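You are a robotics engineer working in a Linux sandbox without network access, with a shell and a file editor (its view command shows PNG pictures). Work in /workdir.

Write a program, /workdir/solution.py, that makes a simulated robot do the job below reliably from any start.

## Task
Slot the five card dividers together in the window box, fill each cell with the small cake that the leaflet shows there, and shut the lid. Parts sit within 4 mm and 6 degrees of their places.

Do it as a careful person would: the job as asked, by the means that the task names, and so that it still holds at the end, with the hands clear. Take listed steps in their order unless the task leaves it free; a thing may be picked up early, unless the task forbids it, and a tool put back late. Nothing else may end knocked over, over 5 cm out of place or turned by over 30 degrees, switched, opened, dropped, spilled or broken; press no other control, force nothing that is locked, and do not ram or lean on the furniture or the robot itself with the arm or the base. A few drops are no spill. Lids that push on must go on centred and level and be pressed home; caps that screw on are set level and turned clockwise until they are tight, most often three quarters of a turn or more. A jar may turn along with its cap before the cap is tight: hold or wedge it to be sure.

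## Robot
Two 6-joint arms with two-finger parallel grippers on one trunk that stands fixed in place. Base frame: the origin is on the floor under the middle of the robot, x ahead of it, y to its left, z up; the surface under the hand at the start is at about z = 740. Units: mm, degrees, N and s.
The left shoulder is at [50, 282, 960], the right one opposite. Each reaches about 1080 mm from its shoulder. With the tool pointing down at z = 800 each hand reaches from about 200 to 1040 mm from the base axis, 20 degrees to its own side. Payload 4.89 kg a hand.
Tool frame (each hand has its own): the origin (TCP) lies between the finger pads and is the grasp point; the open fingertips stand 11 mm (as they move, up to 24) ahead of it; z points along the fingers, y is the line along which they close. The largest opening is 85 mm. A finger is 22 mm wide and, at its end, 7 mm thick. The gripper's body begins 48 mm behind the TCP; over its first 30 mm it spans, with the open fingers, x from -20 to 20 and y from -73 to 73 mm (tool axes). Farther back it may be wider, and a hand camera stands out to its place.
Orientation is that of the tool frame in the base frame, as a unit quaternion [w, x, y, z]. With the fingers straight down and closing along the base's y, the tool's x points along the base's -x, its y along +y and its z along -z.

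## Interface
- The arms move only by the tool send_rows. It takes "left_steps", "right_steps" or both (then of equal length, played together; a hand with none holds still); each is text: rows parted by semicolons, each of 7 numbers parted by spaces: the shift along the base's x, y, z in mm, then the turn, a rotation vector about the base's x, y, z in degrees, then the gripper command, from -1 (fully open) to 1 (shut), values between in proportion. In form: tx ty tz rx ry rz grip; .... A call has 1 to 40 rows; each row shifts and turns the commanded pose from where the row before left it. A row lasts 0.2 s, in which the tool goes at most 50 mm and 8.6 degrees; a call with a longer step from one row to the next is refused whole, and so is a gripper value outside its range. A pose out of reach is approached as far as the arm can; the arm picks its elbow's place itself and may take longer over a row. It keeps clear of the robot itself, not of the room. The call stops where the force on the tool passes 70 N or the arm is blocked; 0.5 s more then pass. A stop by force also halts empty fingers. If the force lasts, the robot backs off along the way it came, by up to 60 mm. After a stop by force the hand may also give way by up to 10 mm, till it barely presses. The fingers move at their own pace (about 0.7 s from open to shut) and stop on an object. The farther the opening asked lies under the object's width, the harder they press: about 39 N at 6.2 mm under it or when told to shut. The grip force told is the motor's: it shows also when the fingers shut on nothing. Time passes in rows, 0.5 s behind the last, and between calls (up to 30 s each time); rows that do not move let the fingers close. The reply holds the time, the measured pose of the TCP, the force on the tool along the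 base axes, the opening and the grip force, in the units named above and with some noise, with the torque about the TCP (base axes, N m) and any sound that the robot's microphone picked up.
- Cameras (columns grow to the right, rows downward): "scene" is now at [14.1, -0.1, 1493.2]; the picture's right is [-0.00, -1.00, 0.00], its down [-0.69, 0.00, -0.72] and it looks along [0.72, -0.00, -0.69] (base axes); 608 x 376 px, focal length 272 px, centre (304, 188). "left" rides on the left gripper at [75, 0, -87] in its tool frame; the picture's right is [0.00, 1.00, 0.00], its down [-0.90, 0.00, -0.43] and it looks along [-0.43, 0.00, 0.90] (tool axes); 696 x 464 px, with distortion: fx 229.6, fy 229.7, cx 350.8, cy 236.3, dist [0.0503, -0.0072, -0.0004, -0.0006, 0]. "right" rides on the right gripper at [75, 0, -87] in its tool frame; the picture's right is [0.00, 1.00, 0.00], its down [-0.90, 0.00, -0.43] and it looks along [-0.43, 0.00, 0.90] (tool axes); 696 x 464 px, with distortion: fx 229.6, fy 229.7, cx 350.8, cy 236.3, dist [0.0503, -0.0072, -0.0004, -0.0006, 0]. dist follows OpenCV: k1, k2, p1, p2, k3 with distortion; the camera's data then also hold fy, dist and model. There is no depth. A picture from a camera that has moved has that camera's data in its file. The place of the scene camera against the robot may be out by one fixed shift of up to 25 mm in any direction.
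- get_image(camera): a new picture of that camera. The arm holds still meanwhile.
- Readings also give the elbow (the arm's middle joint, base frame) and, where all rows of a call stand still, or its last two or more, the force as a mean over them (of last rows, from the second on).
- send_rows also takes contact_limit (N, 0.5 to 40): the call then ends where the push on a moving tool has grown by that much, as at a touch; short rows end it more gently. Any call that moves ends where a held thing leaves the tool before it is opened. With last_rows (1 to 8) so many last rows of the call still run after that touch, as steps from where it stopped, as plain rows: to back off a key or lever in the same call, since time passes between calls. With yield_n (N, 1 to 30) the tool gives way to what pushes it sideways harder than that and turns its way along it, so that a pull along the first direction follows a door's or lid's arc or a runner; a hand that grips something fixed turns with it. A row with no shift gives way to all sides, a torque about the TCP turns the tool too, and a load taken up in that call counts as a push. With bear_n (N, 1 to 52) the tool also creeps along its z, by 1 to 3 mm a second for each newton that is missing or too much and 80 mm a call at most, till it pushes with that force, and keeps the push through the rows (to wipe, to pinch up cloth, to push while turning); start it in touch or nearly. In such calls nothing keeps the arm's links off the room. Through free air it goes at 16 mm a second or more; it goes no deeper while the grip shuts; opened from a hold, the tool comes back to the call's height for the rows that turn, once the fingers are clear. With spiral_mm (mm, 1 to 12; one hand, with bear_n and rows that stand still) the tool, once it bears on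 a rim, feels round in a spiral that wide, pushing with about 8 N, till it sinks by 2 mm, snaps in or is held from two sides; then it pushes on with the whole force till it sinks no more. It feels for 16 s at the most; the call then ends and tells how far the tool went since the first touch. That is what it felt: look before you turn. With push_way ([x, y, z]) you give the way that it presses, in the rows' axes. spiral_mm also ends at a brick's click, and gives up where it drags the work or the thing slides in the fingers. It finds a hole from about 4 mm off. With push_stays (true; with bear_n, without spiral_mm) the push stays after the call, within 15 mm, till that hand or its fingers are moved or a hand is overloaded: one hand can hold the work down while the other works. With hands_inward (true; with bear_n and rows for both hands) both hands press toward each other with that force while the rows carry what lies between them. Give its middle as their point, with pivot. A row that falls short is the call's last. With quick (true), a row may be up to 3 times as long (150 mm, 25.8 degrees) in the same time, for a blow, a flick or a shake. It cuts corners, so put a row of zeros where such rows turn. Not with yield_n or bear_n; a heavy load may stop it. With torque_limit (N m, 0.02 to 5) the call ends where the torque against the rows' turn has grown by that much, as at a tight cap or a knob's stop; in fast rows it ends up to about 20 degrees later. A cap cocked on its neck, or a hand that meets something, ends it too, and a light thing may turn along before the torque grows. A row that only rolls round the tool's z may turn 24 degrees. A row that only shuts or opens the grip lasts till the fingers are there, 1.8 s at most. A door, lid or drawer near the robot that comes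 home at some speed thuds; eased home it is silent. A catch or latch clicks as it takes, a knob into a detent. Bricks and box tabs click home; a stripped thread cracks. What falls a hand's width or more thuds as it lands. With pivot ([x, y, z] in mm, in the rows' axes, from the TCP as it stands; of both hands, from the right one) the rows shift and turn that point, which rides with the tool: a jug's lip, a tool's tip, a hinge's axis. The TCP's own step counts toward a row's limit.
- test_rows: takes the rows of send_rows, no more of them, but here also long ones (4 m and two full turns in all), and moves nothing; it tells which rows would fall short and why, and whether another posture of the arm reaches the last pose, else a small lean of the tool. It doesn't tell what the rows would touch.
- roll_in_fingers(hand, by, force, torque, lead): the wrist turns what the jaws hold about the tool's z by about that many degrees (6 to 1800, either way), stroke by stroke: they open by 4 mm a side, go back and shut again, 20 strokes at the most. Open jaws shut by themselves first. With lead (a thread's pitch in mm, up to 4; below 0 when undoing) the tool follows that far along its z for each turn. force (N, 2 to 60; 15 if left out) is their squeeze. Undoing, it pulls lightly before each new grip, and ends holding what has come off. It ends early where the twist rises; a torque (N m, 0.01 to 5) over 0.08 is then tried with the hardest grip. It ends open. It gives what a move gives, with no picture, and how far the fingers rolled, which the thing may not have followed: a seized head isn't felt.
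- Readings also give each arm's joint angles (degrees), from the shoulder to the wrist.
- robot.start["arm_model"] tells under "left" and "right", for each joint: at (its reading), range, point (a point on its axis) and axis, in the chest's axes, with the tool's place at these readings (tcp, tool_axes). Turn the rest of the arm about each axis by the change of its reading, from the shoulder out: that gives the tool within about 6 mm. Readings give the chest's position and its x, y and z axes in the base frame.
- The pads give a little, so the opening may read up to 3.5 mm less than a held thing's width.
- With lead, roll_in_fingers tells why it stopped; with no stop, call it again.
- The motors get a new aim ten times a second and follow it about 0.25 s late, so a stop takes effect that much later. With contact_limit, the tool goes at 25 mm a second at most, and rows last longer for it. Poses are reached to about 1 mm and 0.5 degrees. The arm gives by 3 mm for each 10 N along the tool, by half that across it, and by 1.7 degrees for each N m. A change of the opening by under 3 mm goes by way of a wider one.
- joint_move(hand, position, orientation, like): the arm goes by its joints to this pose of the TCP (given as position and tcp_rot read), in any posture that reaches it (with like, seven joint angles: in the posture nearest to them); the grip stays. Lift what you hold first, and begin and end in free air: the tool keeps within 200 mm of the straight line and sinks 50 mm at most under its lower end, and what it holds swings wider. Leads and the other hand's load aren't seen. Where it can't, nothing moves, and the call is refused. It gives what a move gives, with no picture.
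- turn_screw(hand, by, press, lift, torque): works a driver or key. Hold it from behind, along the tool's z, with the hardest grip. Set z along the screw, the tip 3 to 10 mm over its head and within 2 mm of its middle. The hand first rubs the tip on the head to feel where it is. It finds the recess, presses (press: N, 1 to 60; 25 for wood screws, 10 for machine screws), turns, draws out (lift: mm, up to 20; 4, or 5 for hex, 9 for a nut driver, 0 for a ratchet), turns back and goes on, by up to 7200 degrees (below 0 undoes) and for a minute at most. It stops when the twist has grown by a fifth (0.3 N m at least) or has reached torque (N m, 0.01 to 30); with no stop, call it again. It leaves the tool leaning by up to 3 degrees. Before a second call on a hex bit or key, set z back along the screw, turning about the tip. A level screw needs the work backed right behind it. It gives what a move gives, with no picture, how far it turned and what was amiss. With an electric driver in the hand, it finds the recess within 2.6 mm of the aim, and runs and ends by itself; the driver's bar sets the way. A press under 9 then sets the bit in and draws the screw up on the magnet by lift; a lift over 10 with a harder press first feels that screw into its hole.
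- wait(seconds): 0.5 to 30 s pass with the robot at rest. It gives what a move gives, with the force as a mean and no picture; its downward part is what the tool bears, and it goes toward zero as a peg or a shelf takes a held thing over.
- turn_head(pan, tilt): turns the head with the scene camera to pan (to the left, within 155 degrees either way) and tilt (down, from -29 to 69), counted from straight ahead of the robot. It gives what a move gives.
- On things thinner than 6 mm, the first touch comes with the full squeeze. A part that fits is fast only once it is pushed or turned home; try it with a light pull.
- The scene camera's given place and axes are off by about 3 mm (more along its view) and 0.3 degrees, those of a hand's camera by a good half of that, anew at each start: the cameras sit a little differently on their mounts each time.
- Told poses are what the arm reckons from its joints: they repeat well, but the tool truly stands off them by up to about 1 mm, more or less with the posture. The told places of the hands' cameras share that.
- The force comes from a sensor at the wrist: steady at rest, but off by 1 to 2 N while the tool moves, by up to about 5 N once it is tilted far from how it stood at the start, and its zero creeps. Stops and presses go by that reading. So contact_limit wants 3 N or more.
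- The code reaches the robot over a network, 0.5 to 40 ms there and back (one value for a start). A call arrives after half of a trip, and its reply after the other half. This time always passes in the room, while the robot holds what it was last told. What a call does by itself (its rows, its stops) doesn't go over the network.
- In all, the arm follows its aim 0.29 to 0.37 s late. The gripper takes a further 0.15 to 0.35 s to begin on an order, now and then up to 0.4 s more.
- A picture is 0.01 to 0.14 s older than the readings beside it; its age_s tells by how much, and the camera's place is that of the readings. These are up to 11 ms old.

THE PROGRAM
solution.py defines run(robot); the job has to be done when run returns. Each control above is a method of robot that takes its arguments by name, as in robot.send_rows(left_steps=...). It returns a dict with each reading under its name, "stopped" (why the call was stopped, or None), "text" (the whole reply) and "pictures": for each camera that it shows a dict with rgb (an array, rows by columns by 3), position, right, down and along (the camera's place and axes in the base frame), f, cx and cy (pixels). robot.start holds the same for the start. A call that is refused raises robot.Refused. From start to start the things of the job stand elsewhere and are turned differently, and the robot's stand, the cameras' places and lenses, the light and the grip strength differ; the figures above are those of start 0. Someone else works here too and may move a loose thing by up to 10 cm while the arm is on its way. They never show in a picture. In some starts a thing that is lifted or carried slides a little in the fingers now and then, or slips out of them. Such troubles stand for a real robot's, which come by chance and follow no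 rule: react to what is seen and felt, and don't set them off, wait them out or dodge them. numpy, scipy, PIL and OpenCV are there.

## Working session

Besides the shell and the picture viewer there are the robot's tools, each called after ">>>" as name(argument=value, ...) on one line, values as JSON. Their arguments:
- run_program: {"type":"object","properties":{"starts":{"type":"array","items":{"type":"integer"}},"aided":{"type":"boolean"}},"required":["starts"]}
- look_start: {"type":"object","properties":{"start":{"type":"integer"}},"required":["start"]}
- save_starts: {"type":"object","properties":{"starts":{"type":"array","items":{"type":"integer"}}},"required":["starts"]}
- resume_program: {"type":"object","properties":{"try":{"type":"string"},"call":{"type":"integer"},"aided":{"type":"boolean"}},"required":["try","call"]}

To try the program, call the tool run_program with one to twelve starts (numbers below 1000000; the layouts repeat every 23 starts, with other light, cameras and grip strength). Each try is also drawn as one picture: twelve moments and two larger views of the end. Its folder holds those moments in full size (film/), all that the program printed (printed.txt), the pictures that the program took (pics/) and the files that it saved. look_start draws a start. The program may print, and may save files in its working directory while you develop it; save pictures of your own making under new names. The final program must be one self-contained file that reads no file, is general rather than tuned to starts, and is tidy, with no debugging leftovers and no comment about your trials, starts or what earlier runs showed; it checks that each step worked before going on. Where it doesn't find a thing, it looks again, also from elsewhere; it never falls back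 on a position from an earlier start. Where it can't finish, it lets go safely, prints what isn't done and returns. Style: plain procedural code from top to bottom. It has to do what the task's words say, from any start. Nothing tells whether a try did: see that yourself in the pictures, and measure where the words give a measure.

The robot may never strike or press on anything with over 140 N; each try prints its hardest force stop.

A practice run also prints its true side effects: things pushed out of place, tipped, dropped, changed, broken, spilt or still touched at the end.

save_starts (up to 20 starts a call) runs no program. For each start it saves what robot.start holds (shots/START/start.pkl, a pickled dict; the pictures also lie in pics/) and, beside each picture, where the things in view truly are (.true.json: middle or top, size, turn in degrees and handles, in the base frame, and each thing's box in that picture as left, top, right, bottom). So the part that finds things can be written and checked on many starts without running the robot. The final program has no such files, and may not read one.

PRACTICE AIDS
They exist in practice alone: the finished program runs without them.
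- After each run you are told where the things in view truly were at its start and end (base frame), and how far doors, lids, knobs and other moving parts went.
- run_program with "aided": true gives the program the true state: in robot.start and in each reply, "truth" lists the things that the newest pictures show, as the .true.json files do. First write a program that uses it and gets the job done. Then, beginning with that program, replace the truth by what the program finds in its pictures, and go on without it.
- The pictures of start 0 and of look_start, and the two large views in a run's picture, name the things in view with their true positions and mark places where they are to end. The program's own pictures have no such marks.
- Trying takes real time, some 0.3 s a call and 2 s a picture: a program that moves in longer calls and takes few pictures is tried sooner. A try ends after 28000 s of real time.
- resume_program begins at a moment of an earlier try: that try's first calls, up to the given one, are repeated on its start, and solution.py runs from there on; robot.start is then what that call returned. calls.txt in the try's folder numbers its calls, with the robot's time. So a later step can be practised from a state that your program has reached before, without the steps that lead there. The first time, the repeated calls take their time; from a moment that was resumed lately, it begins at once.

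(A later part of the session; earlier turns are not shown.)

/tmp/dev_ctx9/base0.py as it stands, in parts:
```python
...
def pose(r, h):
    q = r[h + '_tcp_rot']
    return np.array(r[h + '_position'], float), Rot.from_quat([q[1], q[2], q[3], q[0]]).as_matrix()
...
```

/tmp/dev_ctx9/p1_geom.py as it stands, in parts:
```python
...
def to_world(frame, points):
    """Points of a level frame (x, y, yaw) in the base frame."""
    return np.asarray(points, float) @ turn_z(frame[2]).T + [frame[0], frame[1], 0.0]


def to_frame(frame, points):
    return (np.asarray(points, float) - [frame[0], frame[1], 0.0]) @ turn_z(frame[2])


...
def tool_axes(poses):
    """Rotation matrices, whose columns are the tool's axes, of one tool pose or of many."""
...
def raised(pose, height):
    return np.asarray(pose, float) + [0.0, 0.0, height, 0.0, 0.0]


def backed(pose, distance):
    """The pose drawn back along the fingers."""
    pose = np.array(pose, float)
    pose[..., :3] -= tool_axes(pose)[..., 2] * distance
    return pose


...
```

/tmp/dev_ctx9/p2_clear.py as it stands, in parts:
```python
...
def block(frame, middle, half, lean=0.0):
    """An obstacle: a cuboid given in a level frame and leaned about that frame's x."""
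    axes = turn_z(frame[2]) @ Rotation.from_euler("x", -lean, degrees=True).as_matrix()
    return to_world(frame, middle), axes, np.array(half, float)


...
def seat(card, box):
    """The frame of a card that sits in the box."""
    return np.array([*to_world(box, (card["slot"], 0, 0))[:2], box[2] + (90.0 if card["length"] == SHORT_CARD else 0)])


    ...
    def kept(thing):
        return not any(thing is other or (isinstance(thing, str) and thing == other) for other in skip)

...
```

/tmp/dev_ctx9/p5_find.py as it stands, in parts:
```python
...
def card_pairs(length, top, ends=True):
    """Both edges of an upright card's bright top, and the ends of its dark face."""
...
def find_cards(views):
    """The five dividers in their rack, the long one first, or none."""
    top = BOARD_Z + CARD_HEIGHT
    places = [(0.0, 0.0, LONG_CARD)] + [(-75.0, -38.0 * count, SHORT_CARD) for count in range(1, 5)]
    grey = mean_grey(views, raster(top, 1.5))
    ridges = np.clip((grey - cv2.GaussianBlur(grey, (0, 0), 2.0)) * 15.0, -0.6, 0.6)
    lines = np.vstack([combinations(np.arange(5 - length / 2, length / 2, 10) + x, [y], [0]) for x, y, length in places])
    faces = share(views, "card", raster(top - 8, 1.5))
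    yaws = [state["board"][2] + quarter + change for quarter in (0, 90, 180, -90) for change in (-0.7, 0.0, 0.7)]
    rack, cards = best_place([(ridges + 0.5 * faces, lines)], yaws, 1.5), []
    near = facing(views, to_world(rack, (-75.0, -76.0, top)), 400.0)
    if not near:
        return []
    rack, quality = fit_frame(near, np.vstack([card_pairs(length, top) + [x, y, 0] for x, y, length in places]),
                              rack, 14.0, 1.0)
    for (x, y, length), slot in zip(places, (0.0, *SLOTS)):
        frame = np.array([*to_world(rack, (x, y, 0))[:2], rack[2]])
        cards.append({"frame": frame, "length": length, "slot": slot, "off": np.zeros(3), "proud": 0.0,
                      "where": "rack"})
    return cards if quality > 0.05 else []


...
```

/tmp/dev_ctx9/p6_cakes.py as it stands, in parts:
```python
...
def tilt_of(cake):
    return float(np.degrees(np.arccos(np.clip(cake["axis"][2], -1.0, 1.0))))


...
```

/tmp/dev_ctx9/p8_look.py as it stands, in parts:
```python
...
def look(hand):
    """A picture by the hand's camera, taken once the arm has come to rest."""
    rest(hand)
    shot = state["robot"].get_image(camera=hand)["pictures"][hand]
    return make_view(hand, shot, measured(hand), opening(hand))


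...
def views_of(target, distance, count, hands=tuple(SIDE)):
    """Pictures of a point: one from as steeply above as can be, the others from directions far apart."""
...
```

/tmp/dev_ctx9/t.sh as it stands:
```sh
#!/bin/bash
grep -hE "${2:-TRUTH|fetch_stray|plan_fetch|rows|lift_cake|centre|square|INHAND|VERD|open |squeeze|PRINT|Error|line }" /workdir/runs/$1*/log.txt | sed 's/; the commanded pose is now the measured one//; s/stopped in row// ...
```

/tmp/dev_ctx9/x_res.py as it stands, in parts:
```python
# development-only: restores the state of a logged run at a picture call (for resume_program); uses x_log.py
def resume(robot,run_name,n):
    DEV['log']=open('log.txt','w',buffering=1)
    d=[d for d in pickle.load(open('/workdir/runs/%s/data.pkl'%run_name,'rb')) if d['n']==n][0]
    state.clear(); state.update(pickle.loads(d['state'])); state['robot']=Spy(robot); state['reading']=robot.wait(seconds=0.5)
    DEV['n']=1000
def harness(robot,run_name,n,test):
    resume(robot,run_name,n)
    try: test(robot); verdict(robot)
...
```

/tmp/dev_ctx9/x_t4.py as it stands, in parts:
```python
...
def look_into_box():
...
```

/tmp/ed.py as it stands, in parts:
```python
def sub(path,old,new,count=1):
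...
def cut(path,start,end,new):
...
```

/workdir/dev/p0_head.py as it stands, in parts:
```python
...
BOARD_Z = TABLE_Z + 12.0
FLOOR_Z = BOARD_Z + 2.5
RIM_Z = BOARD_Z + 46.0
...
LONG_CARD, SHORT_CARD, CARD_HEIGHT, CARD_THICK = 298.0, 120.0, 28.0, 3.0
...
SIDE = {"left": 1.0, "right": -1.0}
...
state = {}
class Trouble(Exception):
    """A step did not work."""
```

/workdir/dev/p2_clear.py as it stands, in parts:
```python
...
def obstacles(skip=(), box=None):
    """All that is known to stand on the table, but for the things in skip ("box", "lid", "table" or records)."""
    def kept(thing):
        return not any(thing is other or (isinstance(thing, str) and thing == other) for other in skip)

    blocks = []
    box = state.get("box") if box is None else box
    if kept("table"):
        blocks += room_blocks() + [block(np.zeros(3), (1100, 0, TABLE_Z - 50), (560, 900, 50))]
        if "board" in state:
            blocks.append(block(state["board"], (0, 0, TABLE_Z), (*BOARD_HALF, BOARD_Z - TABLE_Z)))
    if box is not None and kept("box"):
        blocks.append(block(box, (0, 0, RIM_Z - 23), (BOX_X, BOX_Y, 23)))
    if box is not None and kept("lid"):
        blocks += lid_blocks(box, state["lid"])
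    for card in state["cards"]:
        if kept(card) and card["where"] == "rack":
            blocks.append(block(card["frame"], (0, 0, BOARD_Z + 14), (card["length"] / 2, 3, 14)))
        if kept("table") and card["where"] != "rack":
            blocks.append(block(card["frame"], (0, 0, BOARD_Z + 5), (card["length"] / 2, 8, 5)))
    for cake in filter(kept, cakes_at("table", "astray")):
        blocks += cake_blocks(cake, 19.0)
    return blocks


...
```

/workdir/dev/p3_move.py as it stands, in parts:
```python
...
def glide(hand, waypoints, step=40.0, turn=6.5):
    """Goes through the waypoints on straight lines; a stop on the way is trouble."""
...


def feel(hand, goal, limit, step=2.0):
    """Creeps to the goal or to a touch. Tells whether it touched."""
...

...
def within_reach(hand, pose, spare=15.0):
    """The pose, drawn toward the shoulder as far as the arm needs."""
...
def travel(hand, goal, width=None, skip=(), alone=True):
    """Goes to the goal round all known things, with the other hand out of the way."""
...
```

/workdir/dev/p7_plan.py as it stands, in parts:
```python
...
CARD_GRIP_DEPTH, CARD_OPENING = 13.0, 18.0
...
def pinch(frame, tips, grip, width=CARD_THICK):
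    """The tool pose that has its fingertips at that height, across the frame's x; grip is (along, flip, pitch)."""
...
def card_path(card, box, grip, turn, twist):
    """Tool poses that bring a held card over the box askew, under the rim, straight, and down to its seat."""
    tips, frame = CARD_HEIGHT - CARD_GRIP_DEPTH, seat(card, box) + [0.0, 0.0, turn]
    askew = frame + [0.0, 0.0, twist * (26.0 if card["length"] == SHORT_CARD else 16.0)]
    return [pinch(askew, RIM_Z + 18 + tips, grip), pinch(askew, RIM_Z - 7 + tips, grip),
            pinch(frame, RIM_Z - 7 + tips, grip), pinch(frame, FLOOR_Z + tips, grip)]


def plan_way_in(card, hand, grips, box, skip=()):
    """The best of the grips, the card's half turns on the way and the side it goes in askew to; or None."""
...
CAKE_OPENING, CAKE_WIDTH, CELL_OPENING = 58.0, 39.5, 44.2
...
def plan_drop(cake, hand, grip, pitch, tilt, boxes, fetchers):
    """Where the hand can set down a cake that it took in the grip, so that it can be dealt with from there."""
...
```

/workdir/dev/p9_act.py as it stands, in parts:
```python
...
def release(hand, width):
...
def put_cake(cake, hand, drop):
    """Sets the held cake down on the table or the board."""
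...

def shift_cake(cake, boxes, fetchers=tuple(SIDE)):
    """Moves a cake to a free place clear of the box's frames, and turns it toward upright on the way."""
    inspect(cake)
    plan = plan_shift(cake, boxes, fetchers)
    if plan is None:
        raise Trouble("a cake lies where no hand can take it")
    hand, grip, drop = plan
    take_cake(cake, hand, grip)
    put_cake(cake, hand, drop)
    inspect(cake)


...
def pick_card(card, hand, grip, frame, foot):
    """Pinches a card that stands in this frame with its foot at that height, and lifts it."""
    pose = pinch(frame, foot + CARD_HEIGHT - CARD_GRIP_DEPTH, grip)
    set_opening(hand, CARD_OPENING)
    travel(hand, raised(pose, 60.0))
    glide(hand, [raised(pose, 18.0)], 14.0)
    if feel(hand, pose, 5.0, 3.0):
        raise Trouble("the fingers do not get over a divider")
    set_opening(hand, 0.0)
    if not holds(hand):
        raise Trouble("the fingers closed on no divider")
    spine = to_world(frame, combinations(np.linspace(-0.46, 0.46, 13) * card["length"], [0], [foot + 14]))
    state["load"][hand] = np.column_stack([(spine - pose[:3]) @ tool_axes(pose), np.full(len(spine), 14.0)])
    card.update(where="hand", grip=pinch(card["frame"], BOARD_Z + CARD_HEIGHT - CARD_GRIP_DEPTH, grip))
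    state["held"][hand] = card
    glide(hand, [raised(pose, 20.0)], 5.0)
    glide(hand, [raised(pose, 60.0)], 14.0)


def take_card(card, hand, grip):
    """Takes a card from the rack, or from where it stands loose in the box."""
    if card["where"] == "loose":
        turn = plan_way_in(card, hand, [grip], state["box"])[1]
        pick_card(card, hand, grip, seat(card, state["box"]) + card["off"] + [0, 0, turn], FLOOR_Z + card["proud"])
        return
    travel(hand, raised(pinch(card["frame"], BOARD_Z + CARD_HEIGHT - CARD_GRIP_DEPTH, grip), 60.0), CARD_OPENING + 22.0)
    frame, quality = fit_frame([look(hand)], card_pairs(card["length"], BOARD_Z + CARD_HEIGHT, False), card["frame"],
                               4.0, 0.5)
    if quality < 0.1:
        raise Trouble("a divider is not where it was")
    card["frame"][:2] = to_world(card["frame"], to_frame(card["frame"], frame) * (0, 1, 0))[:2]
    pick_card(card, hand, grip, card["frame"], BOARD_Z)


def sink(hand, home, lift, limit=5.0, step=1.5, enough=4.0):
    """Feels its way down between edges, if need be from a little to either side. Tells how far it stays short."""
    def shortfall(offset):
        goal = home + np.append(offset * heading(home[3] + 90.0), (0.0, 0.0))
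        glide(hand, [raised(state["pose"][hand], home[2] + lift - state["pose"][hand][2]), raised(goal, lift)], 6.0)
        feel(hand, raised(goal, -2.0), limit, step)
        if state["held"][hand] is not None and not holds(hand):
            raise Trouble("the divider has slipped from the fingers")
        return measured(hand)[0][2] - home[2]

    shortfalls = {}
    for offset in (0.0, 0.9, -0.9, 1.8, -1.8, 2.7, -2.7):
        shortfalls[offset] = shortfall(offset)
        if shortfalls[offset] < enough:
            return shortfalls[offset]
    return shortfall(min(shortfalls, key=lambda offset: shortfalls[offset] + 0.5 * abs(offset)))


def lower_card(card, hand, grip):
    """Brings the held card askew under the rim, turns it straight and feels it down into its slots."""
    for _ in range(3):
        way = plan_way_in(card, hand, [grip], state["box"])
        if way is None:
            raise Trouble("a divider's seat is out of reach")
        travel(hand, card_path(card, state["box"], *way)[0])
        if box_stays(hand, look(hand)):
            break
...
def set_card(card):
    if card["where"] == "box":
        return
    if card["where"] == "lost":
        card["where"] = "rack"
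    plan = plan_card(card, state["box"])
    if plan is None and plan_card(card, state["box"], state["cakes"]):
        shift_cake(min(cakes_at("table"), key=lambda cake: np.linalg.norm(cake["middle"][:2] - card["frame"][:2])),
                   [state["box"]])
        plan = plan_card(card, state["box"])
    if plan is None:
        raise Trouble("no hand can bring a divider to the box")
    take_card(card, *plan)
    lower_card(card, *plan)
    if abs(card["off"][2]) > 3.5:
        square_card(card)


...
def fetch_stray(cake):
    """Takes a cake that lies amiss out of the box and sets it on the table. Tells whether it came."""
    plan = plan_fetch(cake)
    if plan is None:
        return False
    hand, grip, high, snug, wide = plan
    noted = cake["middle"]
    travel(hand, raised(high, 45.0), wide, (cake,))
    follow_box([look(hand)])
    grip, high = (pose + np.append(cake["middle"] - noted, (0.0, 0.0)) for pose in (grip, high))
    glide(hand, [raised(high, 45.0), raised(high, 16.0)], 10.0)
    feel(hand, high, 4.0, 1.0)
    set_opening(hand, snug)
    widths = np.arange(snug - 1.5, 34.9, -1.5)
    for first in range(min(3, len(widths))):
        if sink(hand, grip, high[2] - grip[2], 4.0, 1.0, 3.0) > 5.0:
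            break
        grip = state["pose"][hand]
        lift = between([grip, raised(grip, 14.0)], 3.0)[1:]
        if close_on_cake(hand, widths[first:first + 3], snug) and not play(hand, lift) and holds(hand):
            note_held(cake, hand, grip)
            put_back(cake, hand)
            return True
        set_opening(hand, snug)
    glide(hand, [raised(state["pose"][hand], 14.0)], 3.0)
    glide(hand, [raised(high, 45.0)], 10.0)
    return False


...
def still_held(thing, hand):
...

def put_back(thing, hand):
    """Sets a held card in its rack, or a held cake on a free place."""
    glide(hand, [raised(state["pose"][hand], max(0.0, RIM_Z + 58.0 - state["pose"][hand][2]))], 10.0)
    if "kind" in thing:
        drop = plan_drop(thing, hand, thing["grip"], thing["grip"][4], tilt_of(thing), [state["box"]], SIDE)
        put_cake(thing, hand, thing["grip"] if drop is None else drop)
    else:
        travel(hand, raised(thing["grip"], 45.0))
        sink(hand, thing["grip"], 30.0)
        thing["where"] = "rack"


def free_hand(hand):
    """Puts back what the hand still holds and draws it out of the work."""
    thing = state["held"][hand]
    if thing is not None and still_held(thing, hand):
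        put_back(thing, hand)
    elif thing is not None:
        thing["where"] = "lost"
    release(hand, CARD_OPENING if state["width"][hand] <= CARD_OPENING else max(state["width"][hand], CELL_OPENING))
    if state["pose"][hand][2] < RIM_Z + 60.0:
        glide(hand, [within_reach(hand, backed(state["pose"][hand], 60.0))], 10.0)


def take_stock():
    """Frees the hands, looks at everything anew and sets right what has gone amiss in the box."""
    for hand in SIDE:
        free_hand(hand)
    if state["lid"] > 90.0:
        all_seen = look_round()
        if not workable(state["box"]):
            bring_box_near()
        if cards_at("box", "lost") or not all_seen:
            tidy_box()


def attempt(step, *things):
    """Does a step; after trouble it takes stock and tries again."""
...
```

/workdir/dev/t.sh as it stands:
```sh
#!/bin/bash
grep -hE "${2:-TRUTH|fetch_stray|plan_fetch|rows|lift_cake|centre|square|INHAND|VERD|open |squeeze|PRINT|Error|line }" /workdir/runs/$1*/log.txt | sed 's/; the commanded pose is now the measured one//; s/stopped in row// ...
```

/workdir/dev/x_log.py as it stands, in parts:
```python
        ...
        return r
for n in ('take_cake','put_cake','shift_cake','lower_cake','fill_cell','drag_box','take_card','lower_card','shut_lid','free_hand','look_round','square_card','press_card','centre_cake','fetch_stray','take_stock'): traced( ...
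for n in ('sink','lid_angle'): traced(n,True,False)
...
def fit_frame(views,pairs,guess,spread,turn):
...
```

View /workdir/pics/a.png

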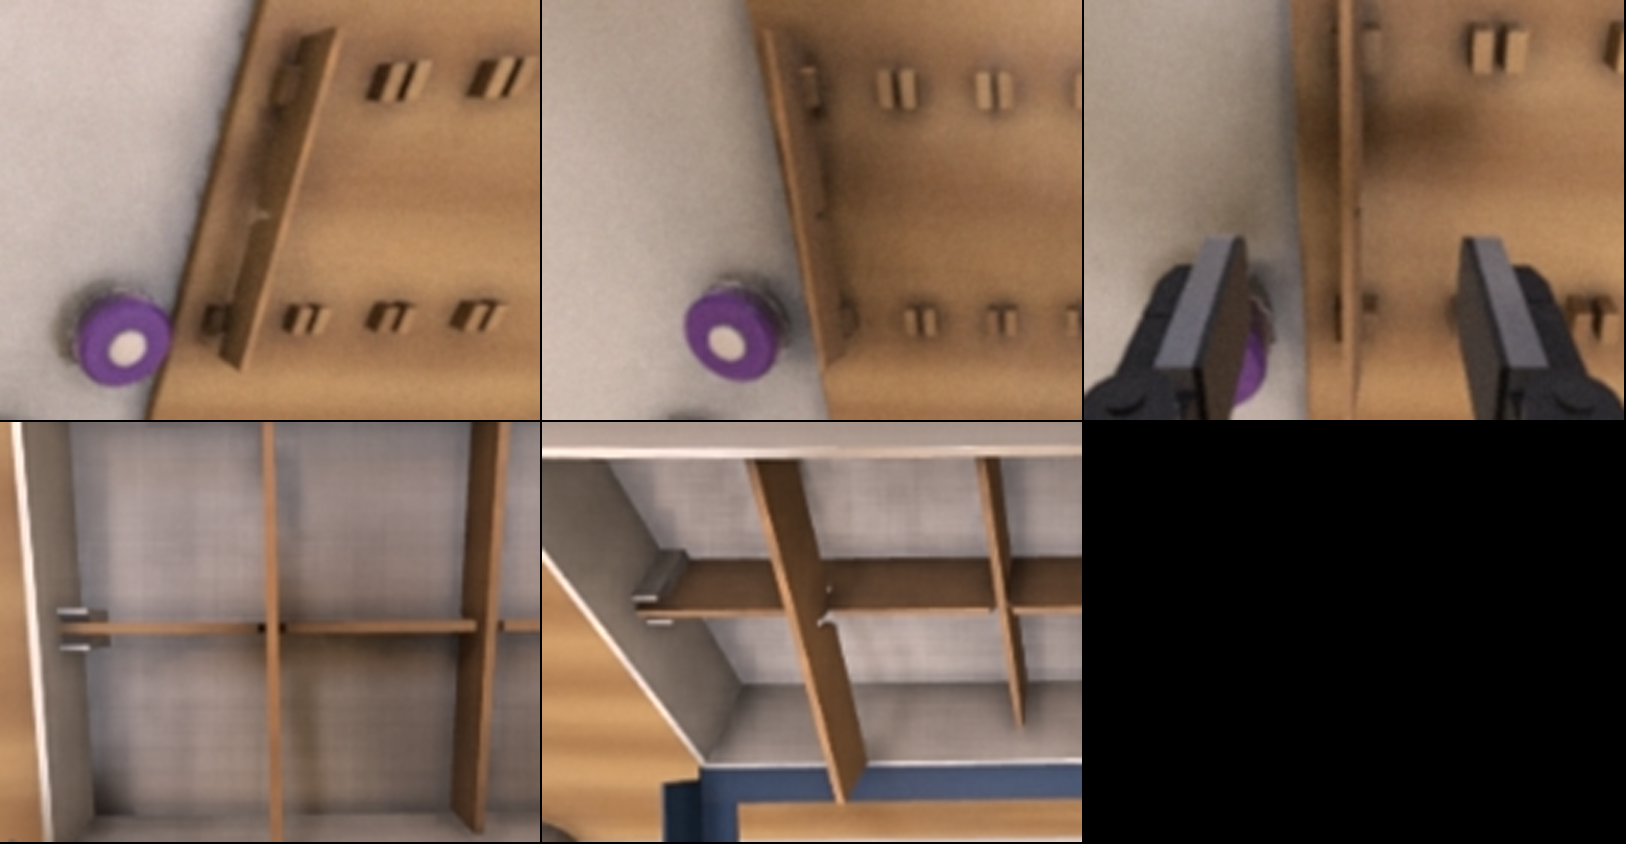

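```bash
cd /workdir; cp -r dev /tmp/dev_ctx10; cat /tmp/ed.py; cat > /tmp/e1.py <<'E'
exec(open('/tmp/ed.py').read())
A='/workdir/dev/p9_act.py'
sub(A,'''    card.update(where="hand", grip=pinch(card["frame"], BOARD_Z + CARD_HEIGHT - CARD_GRIP_DEPTH, grip))
''','''    card.update(where="hand", grip=pinch(card["gap"], BOARD_Z + CARD_HEIGHT - CARD_GRIP_DEPTH, grip))
''')
cut(A,'def take_card(','def sink(','''def take_card(card, hand, grip):
    """Takes a card from the rack, or from where it stands loose in the box."""
    top = BOARD_Z + CARD_HEIGHT
    if card["where"] == "loose":
        turn = plan_way_in(card, hand, [grip], state["box"])[1]
        pick_card(card, hand, grip, seat(card, state["box"]) + card["off"] + [0, 0, turn], FLOOR_Z + card["proud"])
        return
    if "gap" in card and card["where"] == "rack":
        views = views_of(to_world(card["gap"], (0.0, 0.0, top)), 230.0, 3)
        frame = fit_frame(views, card_pairs(card["length"], top), card["gap"], 9.0, 0.5)[0]
        card["frame"] = np.append(frame[:2], card["gap"][2])
    travel(hand, raised(pinch(card["frame"], top - CARD_GRIP_DEPTH, grip), 60.0), CARD_OPENING + 22.0)
    frame, quality = fit_frame([look(hand)], card_pairs(card["length"], top, False), card["frame"], 4.0, 0.5)
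    if quality < 0.1:
        raise Trouble("a divider is not where it was")
    card["frame"][:2] = to_world(card["frame"], to_frame(card["frame"], frame) * (0, 1, 0))[:2]
    card.setdefault("gap", card["frame"].copy())
    pick_card(card, hand, grip, card["frame"], BOARD_Z)


''')
sub(A,'''def lower_card(card, hand, grip):''','''def return_card(card, hand):
    """Presses the held card level on the bottom of its rack, however it hangs in the fingers, and lets go of it."""
    state["load"][hand] = np.vstack([state["load"][hand], state["load"][hand] + (0.0, 0.0, 25.0, 0.0)])
    glide(hand, [raised(state["pose"][hand], max(0.0, RIM_Z + 80.0 - state["pose"][hand][2]))], 10.0)
    travel(hand, raised(card["grip"], 60.0))
    sink(hand, raised(card["grip"], -8.0), 58.0, 12.0, 1.5, 0.0)
    card["where"] = "rack"
    release(hand, CARD_OPENING)
    glide(hand, [raised(card["grip"], 60.0)], 12.0)


def lower_card(card, hand, grip):''')
sub(A,'''    if card["where"] == "lost":
        card["where"] = "rack"
''','')
sub(A,'''    take_card(card, *plan)
    lower_card(card, *plan)
''','''    if card["where"] != "rack":
        take_card(card, *plan)
        return_card(card, plan[0])
    take_card(card, *plan)
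    lower_card(card, *plan)
''')
cut(A,'def put_back(','def take_stock(','''def free_hand(hand):
    """Puts back what the hand still holds and draws it out of the work."""
    thing = state["held"][hand]
    if thing is not None and still_held(thing, hand):
        (return_cake if "kind" in thing else return_card)(thing, hand)
    elif thing is not None:
        thing["where"] = "lost"
    release(hand, CARD_OPENING if state["width"][hand] <= CARD_OPENING else max(state["width"][hand], CELL_OPENING))
    if state["pose"][hand][2] < RIM_Z + 50.0:
        glide(hand, [within_reach(hand, backed(state["pose"][hand], 60.0))], 10.0)


''')
sub(A,'''def shift_cake(''','''def return_cake(cake, hand):
    """Sets the held cake on a free place, as it lay when it was taken."""
    glide(hand, [raised(state["pose"][hand], max(0.0, RIM_Z + 58.0 - state["pose"][hand][2]))], 10.0)
    drop = plan_drop(cake, hand, cake["grip"], cake["grip"][4], tilt_of(cake), [state["box"]], SIDE)
    put_cake(cake, hand, cake["grip"] if drop is None else drop)


def shift_cake(''')
sub(A,'put_back(cake, hand)','return_cake(cake, hand)')
sub(A,'RIM_Z + 50.0:','RIM_Z + 60.0:')
C='/workdir/dev/p2_clear.py'
sub(C,'''if kept(card) and card["where"] == "rack":''','''if kept(card) and card["where"] in ("rack", "lost"):''')
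P='/workdir/dev/p7_plan.py'
sub(P,'''    askew = frame + [0.0, 0.0, twist * (26.0 if card["length"] == SHORT_CARD else 16.0)]
    return [pinch(askew, RIM_Z + 18 + tips, grip), pinch(askew, RIM_Z - 7 + tips, grip),
            pinch(frame, RIM_Z - 7 + tips, grip), pinch(frame, FLOOR_Z + tips, grip)]''',
'''    angle, depth = (26.0, 9.0) if card["length"] == SHORT_CARD else (16.0, 7.0)
    askew = frame + [0.0, 0.0, twist * angle]
    return [pinch(askew, RIM_Z + 18 + tips, grip), pinch(askew, RIM_Z - depth + tips, grip),
            pinch(frame, RIM_Z - depth + tips, grip), pinch(frame, FLOOR_Z + tips, grip)]''')
E
python3 /tmp/e1.py; sed -i "s/'take_stock'): traced/'take_stock','return_card','return_cake'): traced/" dev/x_log.py; cat dev/x_t7.py; grep -n "put_back" dev/p*.py; sed -n 1,12p runs/041_start185/calls.txt; grep -nE "^ *(286|381) " runs/041_start185/calls.txt | cut -c1-150
```

```text
def sub(path,old,new,count=1):
    s=open('/workdir/dev/'+path).read(); assert s.count(old)>=1,(path,old); open('/workdir/dev/'+path,'w').write(s.replace(old,new,count))
def cut(path,start,end,new):
    s=open('/workdir/dev/'+path).read(); i=s.index(start); j=s.index(end,i+1) if end else len(s); open('/workdir/dev/'+path,'w').write(s[:i]+new+s[j:])
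exec(open('/workdir/dev/x_t4.py').read().split('def test(robot)')[0])

def test(robot):
    state['cakes']=cakes_at('table','cell'); traced('play_rows',False,False)
    say('TIDY',tidy_box())
    if os.getcwd().endswith('168') and not cakes_at('astray'):
        for cell in (2,3): attempt(fill_cell,cell)
def run(robot):
    start=os.getcwd().split('start')[-1].split('_')[0].split('/')[0]
    name=[r for r in os.listdir('/workdir/runs') if r[:3] in ('031','032','037') and r.endswith('start'+start)][0]
    n={'168':642,'165':810}.get(start) or [d['n'] for d in pickle.load(open('/workdir/runs/%s/data.pkl'%name,'rb')) if 'box_views' in d['tag']][-1]
    harness(robot,name,n,test)
dev/p9_act.py:366:            put_back(cake, hand)
dev/p9_act.py:438:def put_back(thing, hand):
dev/p9_act.py:454:        put_back(thing, hand)
1 2.9 s send_rows
2 4.5 s send_rows
3 5.3 s send_rows
4 5.3 s get_image
5 7.0 s send_rows
6 7.8 s send_rows
7 7.8 s get_image
8 10.0 s send_rows
9 10.8 s send_rows
10 10.8 s get_image
11 12.5 s send_rows
12 13.3 s send_rows
286:286 441.4 s get_image
381:381 589.5 s get_imageTraceback (most recent call last):
  File "/tmp/e1.py", line 3, in <module>
    sub(A,'''    card.update(where="hand", grip=pinch(card["frame"], BOARD_Z + CARD_HEIGHT - CARD_GRIP_DEPTH, grip))
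    ~~~^^^^^^^^^^^^^^^^^^^^^^^^^^^^^^^^^^^^^^^^^^^^^^^^^^^^^^^^^^^^^^^^^^^^^^^^^^^^^^^^^^^^^^^^^^^^^^^^^^^^^^^^^^^^^
    ''','''    card.update(where="hand", grip=pinch(card["gap"], BOARD_Z + CARD_HEIGHT - CARD_GRIP_DEPTH, grip))
    ^^^^^^^^^^^^^^^^^^^^^^^^^^^^^^^^^^^^^^^^^^^^^^^^^^^^^^^^^^^^^^^^^^^^^^^^^^^^^^^^^^^^^^^^^^^^^^^^^^^^^^^^^^^^
    ''')
    ^^^^
  File "<string>", line 2, in sub
FileNotFoundError: [Errno 2] No such file or directory: '/workdir/dev//workdir/dev/p9_act.py'
```

```bash
cd /workdir; sed -i "s#'/workdir/dev/p#'p#" /tmp/e1.py; python3 /tmp/e1.py; python3 - <<'E'
exec(open('/tmp/ed.py').read())
sub('p9_act.py','''    state["load"][hand] = np.vstack([state["load"][hand], state["load"][hand] + (0.0, 0.0, 25.0, 0.0)])
''','''    state["load"][hand] = np.vstack([card["balls"], card["balls"] + (0.0, 0.0, 25.0, 0.0)])
''')
sub('p9_act.py','''    state["load"][hand] = np.column_stack([(spine - pose[:3]) @ tool_axes(pose), np.full(len(spine), 14.0)])
    card.update(where="hand", grip=pinch(card["gap"], BOARD_Z + CARD_HEIGHT - CARD_GRIP_DEPTH, grip))
    state["held"][hand] = card
''','''    card.update(where="hand", grip=pinch(card["gap"], BOARD_Z + CARD_HEIGHT - CARD_GRIP_DEPTH, grip),
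                balls=np.column_stack([(spine - pose[:3]) @ tool_axes(pose), np.full(len(spine), 14.0)]))
    state["held"][hand], state["load"][hand] = card, card["balls"]
''')
E
cat > dev/x_t8.py <<'E'
import os
exec(open('/workdir/dev/x_log.py').read()); exec(open('/workdir/dev/x_res.py').read())
def test(robot):
    card=state['cards'][-1]; card['gap']=np.array([712.9,-213.1,0.0])
    attempt(set_card,card)
    look_into_box()
def run(robot):
    harness(robot,'041_start185',int(open('/workdir/dev/n.txt').read()),test)
E
head -5 dev/x_t4.py; cat dev/build.py; echo 286 > dev/n.txt; python3 dev/build.py x_t8.py
```

```text
import os
def rel(tag):
    box,T=truth_in_box(); out=[]
    for t in T:
        p=to_frame(box,t['centre']); k=t['name'].split()[0]
import sys,glob
parts=sorted(glob.glob('/workdir/dev/p[0-9]*.py'))
args=sys.argv[1:]
s=''.join(open(p).read() for p in parts)
for a in args: s+='\n\n'+open('/workdir/dev/'+a).read()
open('/workdir/solution.py','w').write(s)
compile(s,'solution.py','exec')
```

>>> resume_program(try="041_start185", call=286, aided=true)

```text
start 185: the program ran to its end; ended at 623 s after 89 calls; force stops 0; side effects: none; picture: runs/042_start185/film.png
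truly, at the start (base frame, mm): window box middle [795.0, 72.0, 775.0], turned 1.0 degrees; long divider middle [788.0, -60.0, 766.0], turned 0.0 degrees; short divider middle [713.0, -98.0, 766.0], turned 0.0 degrees; short divider middle [713.0, -136.0, 766.0], turned 0.0 degrees; short divider middle [713.0, -174.0, 766.0], turned 0.0 degrees; short divider middle [713.0, -212.0, 766.0], turned 0.0 degrees; steamed cake middle [653.0, 317.0, 771.0], turned -24.0 degrees; steamed cake middle [740.0, 215.0, 771.0], turned 43.0 degrees; sesame ball middle [939.0, -168.0, 771.0], turned 11.0 degrees; sesame ball middle [972.0, 413.0, 759.0], turned -47.0 degrees; coconut cake middle [724.0, 350.0, 771.0], turned -66.0 degrees; coconut cake middle [836.0, -306.0, 759.0], turned 156.0 degrees; chocolate cake middle [920.0, 339.0, 771.0], turned 86.0 degrees; chocolate cake middle [655.0, 249.0, 771.0], turned -103.0 degrees; yam cake middle [764.0, -260.0, 759.0], turned -40.0 degrees; yam cake middle [913.0, -304.0, 759.0], turned -76.0 degrees
truly, at the end (base frame, mm): window box middle [756.0, 142.0, 775.0], turned -89.0 degrees; long divider middle [755.0, 142.0, 769.0], turned -89.0 degrees; short divider middle [753.0, 231.0, 769.0], turned 1.0 degrees; short divider middle [755.0, 172.0, 769.0], turned 1.0 degrees; short divider middle [756.0, 111.0, 769.0], turned 1.0 degrees; short divider middle [758.0, 52.0, 769.0], turned 2.0 degrees; steamed cake middle [653.0, 316.0, 771.0], turned -24.0 degrees; steamed cake middle [740.0, 441.0, 771.0], turned 42.0 degrees; sesame ball middle [939.0, -169.0, 771.0], turned 11.0 degrees; sesame ball middle [972.0, 413.0, 759.0], turned -47.0 degrees; coconut cake middle [724.0, 349.0, 771.0], turned -66.0 degrees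; coconut cake middle [836.0, -306.0, 759.0], turned 156.0 degrees; chocolate cake middle [920.0, 338.0, 771.0], turned 86.0 degrees; chocolate cake middle [807.0, 374.0, 771.0], turned -103.0 degrees; yam cake middle [764.0, -260.0, 759.0], turned -40.0 degrees; yam cake middle [913.0, -304.0, 759.0], turned -76.0 degrees
```

```bash
cd /workdir; dev/t.sh 042 . 200; echo 381 > dev/n.txt
```

```text
  310  take_card <card 90 [ 712.9 -213.1   -0. ] lost> right [-20.   0.  -0.]
  317   fit_frame 1 [ 710.6 -215.2   -0.6] moved [-2.3 -2.1 -0.5] q0.40 TRUE(short [ 711. -213.  772.] yaw0 t8)
  322   rows right [ 692.8 -215.   790.3] F [-0.6 -0.7  0.8] w 17.9 g 0.0 
  328  return_card <card 90 [ 712.9 -215.2   -0. ] hand> right
  340    rows right [ 694.6 -213.4  785. ] F [ 1.6 -0.6  8.5] w 2.3 g 21.7 
  351    rows right [ 693.5 -212.3  796. ] F [ 0.3 -0.5  2.3] w 2.3 g 21.5 STOP  35 touch
  361    rows right [ 692.6 -213.6  795.4] F [-0.2 -0.3  0.4] w 2.3 g 21.2 STOP  35 touch
  371    rows right [ 693.7 -210.9  795.8] F [-0.9 -0.2  1.5] w 2.3 g 21.4 STOP  35 touch
  382    rows right [ 692.5 -214.9  795.8] F [-0.1 -0.2  0.8] w 2.3 g 22.0 STOP  35 touch
  390    rows right [ 692.6 -210.8  795.8] F [-0.1 -0.4  1.6] w 2.3 g 21.4 STOP  35 touch
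  399    rows right [ 693.4 -216.1  795.8] F [-0.1  0.2  0.9] w 2.3 g 21.3 STOP  35 touch
  407    rows right [ 692.5 -213.2  784.7] F [-2.2 -1.1  9.2] w 2.3 g 22.1 
  407   = sink 1.88 
  410  take_card <card 90 [ 712.9 -215.2   -0. ] rack> right [-20.   0.  -0.]
  418   fit_frame 3 [ 710.3 -213.9   -1.4] moved [-2.6 -0.8 -1.4] q0.21 
  421   fit_frame 1 [ 708.1 -213.7   -0.2] moved [-2.1  0.1 -0.2] q0.39 TRUE(short [ 711. -213.  766.] yaw0 t0)
  424   rows right [ 690.1 -213.5  791. ] F [-0.6  0.   1. ] w 18.2 g 0.0 
  429  lower_card <card 90 [ 710.3 -213.7    0. ] hand> right [-20.   0.  -0.]
  434   INHAND short divider [-0.   0.2  0.4] tilt 0
  434   fit_frame 1 [755.1 140.7 -88.5] moved [ 0.7 -0.4  0.1] q0.64 TRUE(windo [756. 142. 775.] yaw-89 t0) TRUE(long  [755. 141. 769.] yaw-89 t0) TRUE(short [756. 111. 769.] yaw1 t0)
  437   rows right [739.4  58.9 827.5] F [-0.2 -0.3  0.6] w 2.3 g 20.9 
  441   INHAND short divider [-0.6  1.3  0.3] tilt 0
  441   fit_frame 1 [754.5 141.3 -88.5] moved [-0.6  0.6  0.1] q0.61 TRUE(windo [756. 142. 775.] yaw-89 t0) TRUE(long  [755. 141. 769.] yaw-89 t0) TRUE(short [755. 171. 769.] yaw1 t3)
  447    rows right [737.3  50.5 794.2] F [-0.6 -0.5  0.8] w 2.3 g 21.5 STOP  25 touch
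  447   = sink 0.88 
  450   fit_frame 1 [754.5 140.6 -88.6] moved [ 0.1 -0.7 -0.2] q0.48 TRUE(windo [756. 142. 775.] yaw-89 t0) TRUE(long  [755. 142. 769.] yaw-89 t0) TRUE(short [756. 111. 769.] yaw1 t2)
  450    fit_frame 1 [758.1  49.8   2. ] moved [ 1.4 -0.8  0.6] q0.47 TRUE(short [758.  52. 769.] yaw2 t0)
  450   = note_card None 90.0 box off [ 0.  -0.   0.6] proud 0.0
  460  fit_frame 3 [754.5 141.  -88.5] moved [-0.1  0.4  0.1] q0.52 
  461   fit_frame 1 [756.  137.2 -88.4] moved [ 1.5 -3.8  0.1] q0.44 TRUE(windo [756. 142. 775.] yaw-89 t0) TRUE(long  [755. 142. 769.] yaw-89 t0)
  461  = note_card None 0.0 box off [ 0. -0.  0.] proud 0.0
  461   fit_frame 1 [751.7 231.6   2. ] moved [-0.5  0.6  0.5] q0.61 TRUE(short [753. 231. 769.] yaw1 t0)
  461  = note_card None -90.0 box off [-0.   0.   0.5] proud 0.0
  461   fit_frame 1 [753.6 172.2   2. ] moved [-0.1  1.2  0.6] q0.58 TRUE(short [755. 172. 769.] yaw1 t1)
  461  = note_card None -30.0 box off [-0.   0.   0.6] proud 0.0
  461   fit_frame 1 [755.2 111.2   0.9] moved [-0.   0.2 -0.5] q0.63 TRUE(short [756. 111. 769.] yaw1 t2)
  461  = note_card None 30.0 box off [-0.   0.  -0.5] proud 0.0
  461   fit_frame 1 [756.1  52.2   3. ] moved [-0.7  1.2  1.6] q0.58 TRUE(short [758.  52. 769.] yaw2 t0)
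  461  = note_card None 90.0 box off [-0.   0.   1.6] proud 0.0
  469  VERDICT n=15 lo(-0.0,-1.0,0 y-0 t0) sh(1.0,-0.7,0 y-0 t0) sh(-0.0,-0.2,0 y-0 t1) sh(1.0,-0.8,0 y-0 t2) sh(0.0,-0.3,0 y1 t0) !!ste(-56.6,-67.5,-2 t0) !!ste(-179.3,22.6,-2 t0) !!ses(375.6,14
```

>>> resume_program(try="041_start185", call=381, aided=true)

```text
start 185: the program ran to its end; ended at 1161 s after 388 calls; force stops 0; side effects: none; picture: runs/043_start185/film.png
truly, at the start (base frame, mm): window box middle [795.0, 72.0, 775.0], turned 1.0 degrees; long divider middle [788.0, -60.0, 766.0], turned 0.0 degrees; short divider middle [713.0, -98.0, 766.0], turned 0.0 degrees; short divider middle [713.0, -136.0, 766.0], turned 0.0 degrees; short divider middle [713.0, -174.0, 766.0], turned 0.0 degrees; short divider middle [713.0, -212.0, 766.0], turned 0.0 degrees; steamed cake middle [653.0, 317.0, 771.0], turned -24.0 degrees; steamed cake middle [740.0, 215.0, 771.0], turned 43.0 degrees; sesame ball middle [939.0, -168.0, 771.0], turned 11.0 degrees; sesame ball middle [972.0, 413.0, 759.0], turned -47.0 degrees; coconut cake middle [724.0, 350.0, 771.0], turned -66.0 degrees; coconut cake middle [836.0, -306.0, 759.0], turned 156.0 degrees; chocolate cake middle [920.0, 339.0, 771.0], turned 86.0 degrees; chocolate cake middle [655.0, 249.0, 771.0], turned -103.0 degrees; yam cake middle [764.0, -260.0, 759.0], turned -40.0 degrees; yam cake middle [913.0, -304.0, 759.0], turned -76.0 degrees
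truly, at the end (base frame, mm): window box middle [752.0, 140.0, 775.0], turned -89.0 degrees; long divider middle [752.0, 139.0, 769.0], turned -89.0 degrees; short divider middle [751.0, 229.0, 769.0], turned 1.0 degrees; short divider middle [752.0, 169.0, 769.0], turned 1.0 degrees; short divider middle [752.0, 109.0, 769.0], turned 0.0 degrees; short divider middle [713.0, -195.0, 759.0], turned 0.0 degrees; steamed cake middle [653.0, 316.0, 771.0], turned -24.0 degrees; steamed cake middle [740.0, 441.0, 771.0], turned 42.0 degrees; sesame ball middle [939.0, -169.0, 771.0], turned 11.0 degrees; sesame ball middle [972.0, 413.0, 759.0], turned -47.0 degrees; coconut cake middle [724.0, 349.0, 771.0], turned -66.0 degrees; coconut cake middle [836.0, -306.0, 759.0], turned 156.0 degrees; chocolate cake middle [920.0, 338.0, 771.0], turned 86.0 degrees; chocolate cake middle [807.0, 374.0, 771.0], turned -103.0 degrees; yam cake middle [764.0, -260.0, 759.0], turned -40.0 degrees; yam cake middle [913.0, -304.0, 759.0], turned -76.0 degrees
Trouble: the fingers closed on no divider
Trouble: the fingers closed on no divider
Trouble: the fingers closed on no divider
Trouble: the fingers closed on no divider
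Trouble: a divider is not where it was
Trouble: the fingers closed on no divider
```

```bash
cd /workdir; dev/t.sh 043 . 200 | head -40
```

```text
  107  take_card <card 90 [ 712.9 -215.1   -0. ] loose> right [-20.   0.  -0.]
  115   rows right [732.1  48.6 818.3] F [-0.9 -0.3  0.1] w 17.9 g 0.2 
  120  return_card <card 90 [ 712.9 -215.1   -0. ] hand> right
  132    rows right [ 696.4 -213.6  805.5] F [-0.4 -0.2  0.7] w 2.3 g 21.4 STOP  29 touch
  138    rows right [ 693.9 -211.9  809.7] F [-0.4  0.   1.5] w 2.3 g 21.3 STOP  27 touch
  145    rows right [ 693.1 -213.9  798.3] F [-0.6 -0.2  1.5] w 2.3 g 21.4 STOP  34 touch
  152    rows right [ 693.  -210.7  809.3] F [-0.5  0.1  1.3] w 2.3 g 21.6 STOP  26 touch
  158    rows right [ 693.3 -214.9  809.3] F [-0.2  0.   1.3] w 2.3 g 21.3 STOP  26 touch
  165    rows right [ 692.6 -209.4  809.2] F [-0.8 -0.6  2.5] w 2.3 g 21.8 STOP  27 touch
  171    rows right [ 692.7 -215.4  809.3] F [-0.5 -0.6  1.6] w 2.3 g 21.2 STOP  26 touch
  178    rows right [ 693.7 -213.7  809.3] F [-0.8 -0.6  0.9] w 2.3 g 21.1 STOP  26 touch
  178   = sink 26.48 
  181  take_card <card 90 [ 712.9 -215.1   -0. ] rack> right [-20.   0.  -0.]
  190   fit_frame 3 [ 707.8 -217.    -0.2] moved [-5.1 -3.9 -0.2] q0.08 
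  194   fit_frame 1 [ 705.7 -217.3    0. ] moved [-2.2 -0.3  0. ] q0.14 
  198   rows right [ 687.9 -216.9  790.9] F [-0.7 -0.4  0.9] w 17.5 g 0.0 
  200  take_stock
  200   free_hand left
  201   free_hand right
  203   look_round
  231    fit_frame 5 [750.8 139.2 -89. ] moved [-1.2  2.2  1. ] q0.41 
  236    = note_cakes True 
       <chocolate [804.4 372.5 771. ] t0 q0.88 table>
       <yam [ 764.1 -260.9  759. ] t0 q0.85 table>
       <chocolate [917.6 337.5 771. ] t0 q0.84 table>
       <sesame [ 938.9 -169.6  771. ] t0 q0.81 table>
       <sesame [970.  411.1 759. ] t0 q0.74 table>
       <steamed [738.2 438.9 771. ] t0 q0.76 table>
       <steamed [651.1 315.2 771. ] t0 q0.75 table>
       <coconut [722.5 348.3 771. ] t0 q0.63 table>
       <coconut [ 836.1 -306.9  759. ] t0 q0.70 table>
       <None [ 912.6 -304.9  759. ] t180 q0.48 table>
  251   fit_frame 3 [750.9 139.3 -89.2] moved [ 0.1  0.1 -0.1] q0.50 
  251    fit_frame 1 [751.9 137.8 -89.5] moved [ 0.9 -1.5 -0.3] q0.48 TRUE(windo [752. 140. 775.] yaw-89 t0) TRUE(long  [752. 139. 769.] yaw-89 t0)
  251   = note_card None 0.0 box off [ 0. -0. -0.] proud 0.0
  251    fit_frame 1 [750.  228.5   0.5] moved [ 0.4 -0.8 -0.3] q0.62 TRUE(short [751. 229. 769.] yaw1 t0)
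  251   = note_card None -90.0 box off [ 0.  -0.  -0.3] proud 0.0
  251    fit_frame 1 [750.2 169.2   1.9] moved [-0.2 -0.1  1.1] q0.61 TRUE(short [752. 169. 769.] yaw1 t2)
  251   = note_card None -30.0 box off [-0.  -0.   1.1] proud 0.0
  251    fit_frame 1 [751.6 108.7   0.4] moved [ 0.2 -0.6 -0.5] q0.63 TRUE(short [752. 109. 769.] yaw0 t0)
```

```bash
cd /workdir; cat > /tmp/e2.py <<'E'
exec(open('/tmp/ed.py').read())
A='p9_act.py'
sub(A,'''    card.update(where="hand", grip=pinch(card["gap"], BOARD_Z + CARD_HEIGHT - CARD_GRIP_DEPTH, grip),
                balls=np.column_stack([(spine - pose[:3]) @ tool_axes(pose), np.full(len(spine), 14.0)]))
''','''    card.update(where="hand", grip=grip,
                balls=np.column_stack([(spine - pose[:3]) @ tool_axes(pose), np.full(len(spine), 14.0)]))
''')
sub(A,'''    """Takes a card from the rack, or from where it stands loose in the box."""''','''    """Takes a card from where it stands: in or beside the rack, or loose in the box."""''')
sub(A,'''    if "gap" in card and card["where"] == "rack":
        views = views_of(to_world(card["gap"], (0.0, 0.0, top)), 230.0, 3)
        frame = fit_frame(views, card_pairs(card["length"], top), card["gap"], 9.0, 0.5)[0]
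        card["frame"] = np.append(frame[:2], card["gap"][2])
''','''    if "grip" in card and card["where"] == "rack":
        views = views_of(to_world(card["frame"], (0.0, 0.0, top)), 230.0, 3)
        card["frame"][:2] = fit_frame(views, card_pairs(card["length"], top), card["frame"], 8.0, 0.5)[0][:2]
''')
sub(A,'''    card.setdefault("gap", card["frame"].copy())
''','')
cut(A,'def return_card(','def lower_card(','''def return_card(card, hand):
    """Presses the held card level on the board beside its rack, however it hangs in the fingers, and lets go."""
    aside = 13.0 if card["length"] == SHORT_CARD else -13.0
    frame = np.array([*to_world(card["rack"], (0.0, aside, 0.0))[:2], card["rack"][2]])
    pose = pinch(frame, BOARD_Z + CARD_HEIGHT - CARD_GRIP_DEPTH, card["grip"])
    state["load"][hand] = np.vstack([card["balls"], card["balls"] + (0.0, 0.0, 25.0, 0.0)])
    glide(hand, [raised(state["pose"][hand], max(0.0, RIM_Z + 80.0 - state["pose"][hand][2]))], 10.0)
    travel(hand, raised(pose, 60.0))
    feel(hand, raised(pose, -12.0), 12.0, 1.5)
    card.update(where="rack", frame=frame)
    release(hand, CARD_OPENING)
    glide(hand, [raised(state["pose"][hand], 25.0)], 5.0)
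    glide(hand, [raised(pose, 60.0)], 12.0)


''')
sub('p5_find.py','''        cards.append({"frame": frame, "length": length, "slot": slot, "off": np.zeros(3), "proud": 0.0,
                      "where": "rack"})''','''        cards.append({"rack": frame, "frame": frame.copy(), "length": length, "slot": slot, "off": np.zeros(3),
                      "proud": 0.0, "where": "rack"})''')
sub('p2_clear.py','''block(card["frame"], (0, 0, BOARD_Z + 5)''','''block(card["rack"], (0, 0, BOARD_Z + 5)''')
sub('p2_clear.py','''        if kept("table") and card["where"] != "rack":''','''        if kept("table"):''')
sub('p7_plan.py','(26.0, 9.0) if card["length"] == SHORT_CARD else (16.0, 7.0)','(28.0, 9.0) if card["length"] == SHORT_CARD else (17.0, 7.0)')
E
python3 /tmp/e2.py; grep -n 'card\["frame"\]\|"frame"' dev/p*.py | cut -c1-170
cat > dev/x_t8.py <<'E'
import os
exec(open('/workdir/dev/x_log.py').read()); exec(open('/workdir/dev/x_res.py').read())
def test(robot):
    for card in state['cards']: card['rack']=card['frame'].copy()
    card=state['cards'][-1]; card['rack']=np.array([712.9,-213.1,0.0]); card['grip']=None
    attempt(set_card,card)
    look_into_box()
def run(robot):
    harness(robot,'041_start185',int(open('/workdir/dev/n.txt').read()),test)
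E
python3 dev/build.py x_t8.py
```

```text
dev/p2_clear.py:103:            blocks.append(block(card["frame"], (0, 0, BOARD_Z + 14), (card["length"] / 2, 3, 14)))
dev/p5_find.py:132:        cards.append({"rack": frame, "frame": frame.copy(), "length": length, "slot": slot, "off": np.zeros(3),
dev/p7_plan.py:44:            picks = np.array([pinch(card["frame"], BOARD_Z + CARD_HEIGHT - CARD_GRIP_DEPTH, grip) for grip in grips])
dev/p7_plan.py:176:    return np.vstack([to_world(card["frame"], combinations(np.linspace(-1, 1, 7) * card["length"] / 2, [0], [0]))
dev/p7_plan.py:335:        shaded = outside(into_frames(frames, [card["frame"]])[:, 0], (-BOX_X, 0), (BOX_X, 140.0)) < 40.0
dev/p9_act.py:216:        views = views_of(to_world(card["frame"], (0.0, 0.0, top)), 230.0, 3)
dev/p9_act.py:217:        card["frame"][:2] = fit_frame(views, card_pairs(card["length"], top), card["frame"], 8.0, 0.5)[0][:2]
dev/p9_act.py:218:    travel(hand, raised(pinch(card["frame"], top - CARD_GRIP_DEPTH, grip), 60.0), CARD_OPENING + 22.0)
dev/p9_act.py:219:    frame, quality = fit_frame([look(hand)], card_pairs(card["length"], top, False), card["frame"], 4.0, 0.5)
dev/p9_act.py:222:    card["frame"][:2] = to_world(card["frame"], to_frame(card["frame"], frame) * (0, 1, 0))[:2]
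dev/p9_act.py:223:    pick_card(card, hand, grip, card["frame"], BOARD_Z)
dev/p9_act.py:337:        shift_cake(min(cakes_at("table"), key=lambda cake: np.linalg.norm(cake["middle"][:2] - card["frame"][:2])),
```

>>> resume_program(try="041_start185", call=381, aided=true)

```text
start 185: the program ran to its end; ended at 780 s after 131 calls; force stops 0; side effects: none; picture: runs/044_start185/film.png
truly, at the start (base frame, mm): window box middle [795.0, 72.0, 775.0], turned 1.0 degrees; long divider middle [788.0, -60.0, 766.0], turned 0.0 degrees; short divider middle [713.0, -98.0, 766.0], turned 0.0 degrees; short divider middle [713.0, -136.0, 766.0], turned 0.0 degrees; short divider middle [713.0, -174.0, 766.0], turned 0.0 degrees; short divider middle [713.0, -212.0, 766.0], turned 0.0 degrees; steamed cake middle [653.0, 317.0, 771.0], turned -24.0 degrees; steamed cake middle [740.0, 215.0, 771.0], turned 43.0 degrees; sesame ball middle [939.0, -168.0, 771.0], turned 11.0 degrees; sesame ball middle [972.0, 413.0, 759.0], turned -47.0 degrees; coconut cake middle [724.0, 350.0, 771.0], turned -66.0 degrees; coconut cake middle [836.0, -306.0, 759.0], turned 156.0 degrees; chocolate cake middle [920.0, 339.0, 771.0], turned 86.0 degrees; chocolate cake middle [655.0, 249.0, 771.0], turned -103.0 degrees; yam cake middle [764.0, -260.0, 759.0], turned -40.0 degrees; yam cake middle [913.0, -304.0, 759.0], turned -76.0 degrees
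truly, at the end (base frame, mm): window box middle [752.0, 140.0, 775.0], turned -89.0 degrees; long divider middle [752.0, 141.0, 769.0], turned -89.0 degrees; short divider middle [751.0, 230.0, 769.0], turned 1.0 degrees; short divider middle [751.0, 170.0, 769.0], turned 1.0 degrees; short divider middle [752.0, 110.0, 769.0], turned 0.0 degrees; short divider middle [754.0, 50.0, 769.0], turned 1.0 degrees; steamed cake middle [653.0, 316.0, 771.0], turned -24.0 degrees; steamed cake middle [740.0, 441.0, 771.0], turned 42.0 degrees; sesame ball middle [939.0, -169.0, 771.0], turned 11.0 degrees; sesame ball middle [972.0, 413.0, 759.0], turned -47.0 degrees; coconut cake middle [724.0, 349.0, 771.0], turned -66.0 degrees; coconut cake middle [836.0, -306.0, 759.0], turned 156.0 degrees; chocolate cake middle [920.0, 338.0, 771.0], turned 86.0 degrees; chocolate cake middle [807.0, 374.0, 771.0], turned -103.0 degrees; yam cake middle [764.0, -260.0, 759.0], turned -40.0 degrees; yam cake middle [913.0, -304.0, 759.0], turned -76.0 degrees
Trouble: the right hand was stopped: stopped in row 1 (right hand): the held thing left the tool; the commanded pose is now the measured one
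```

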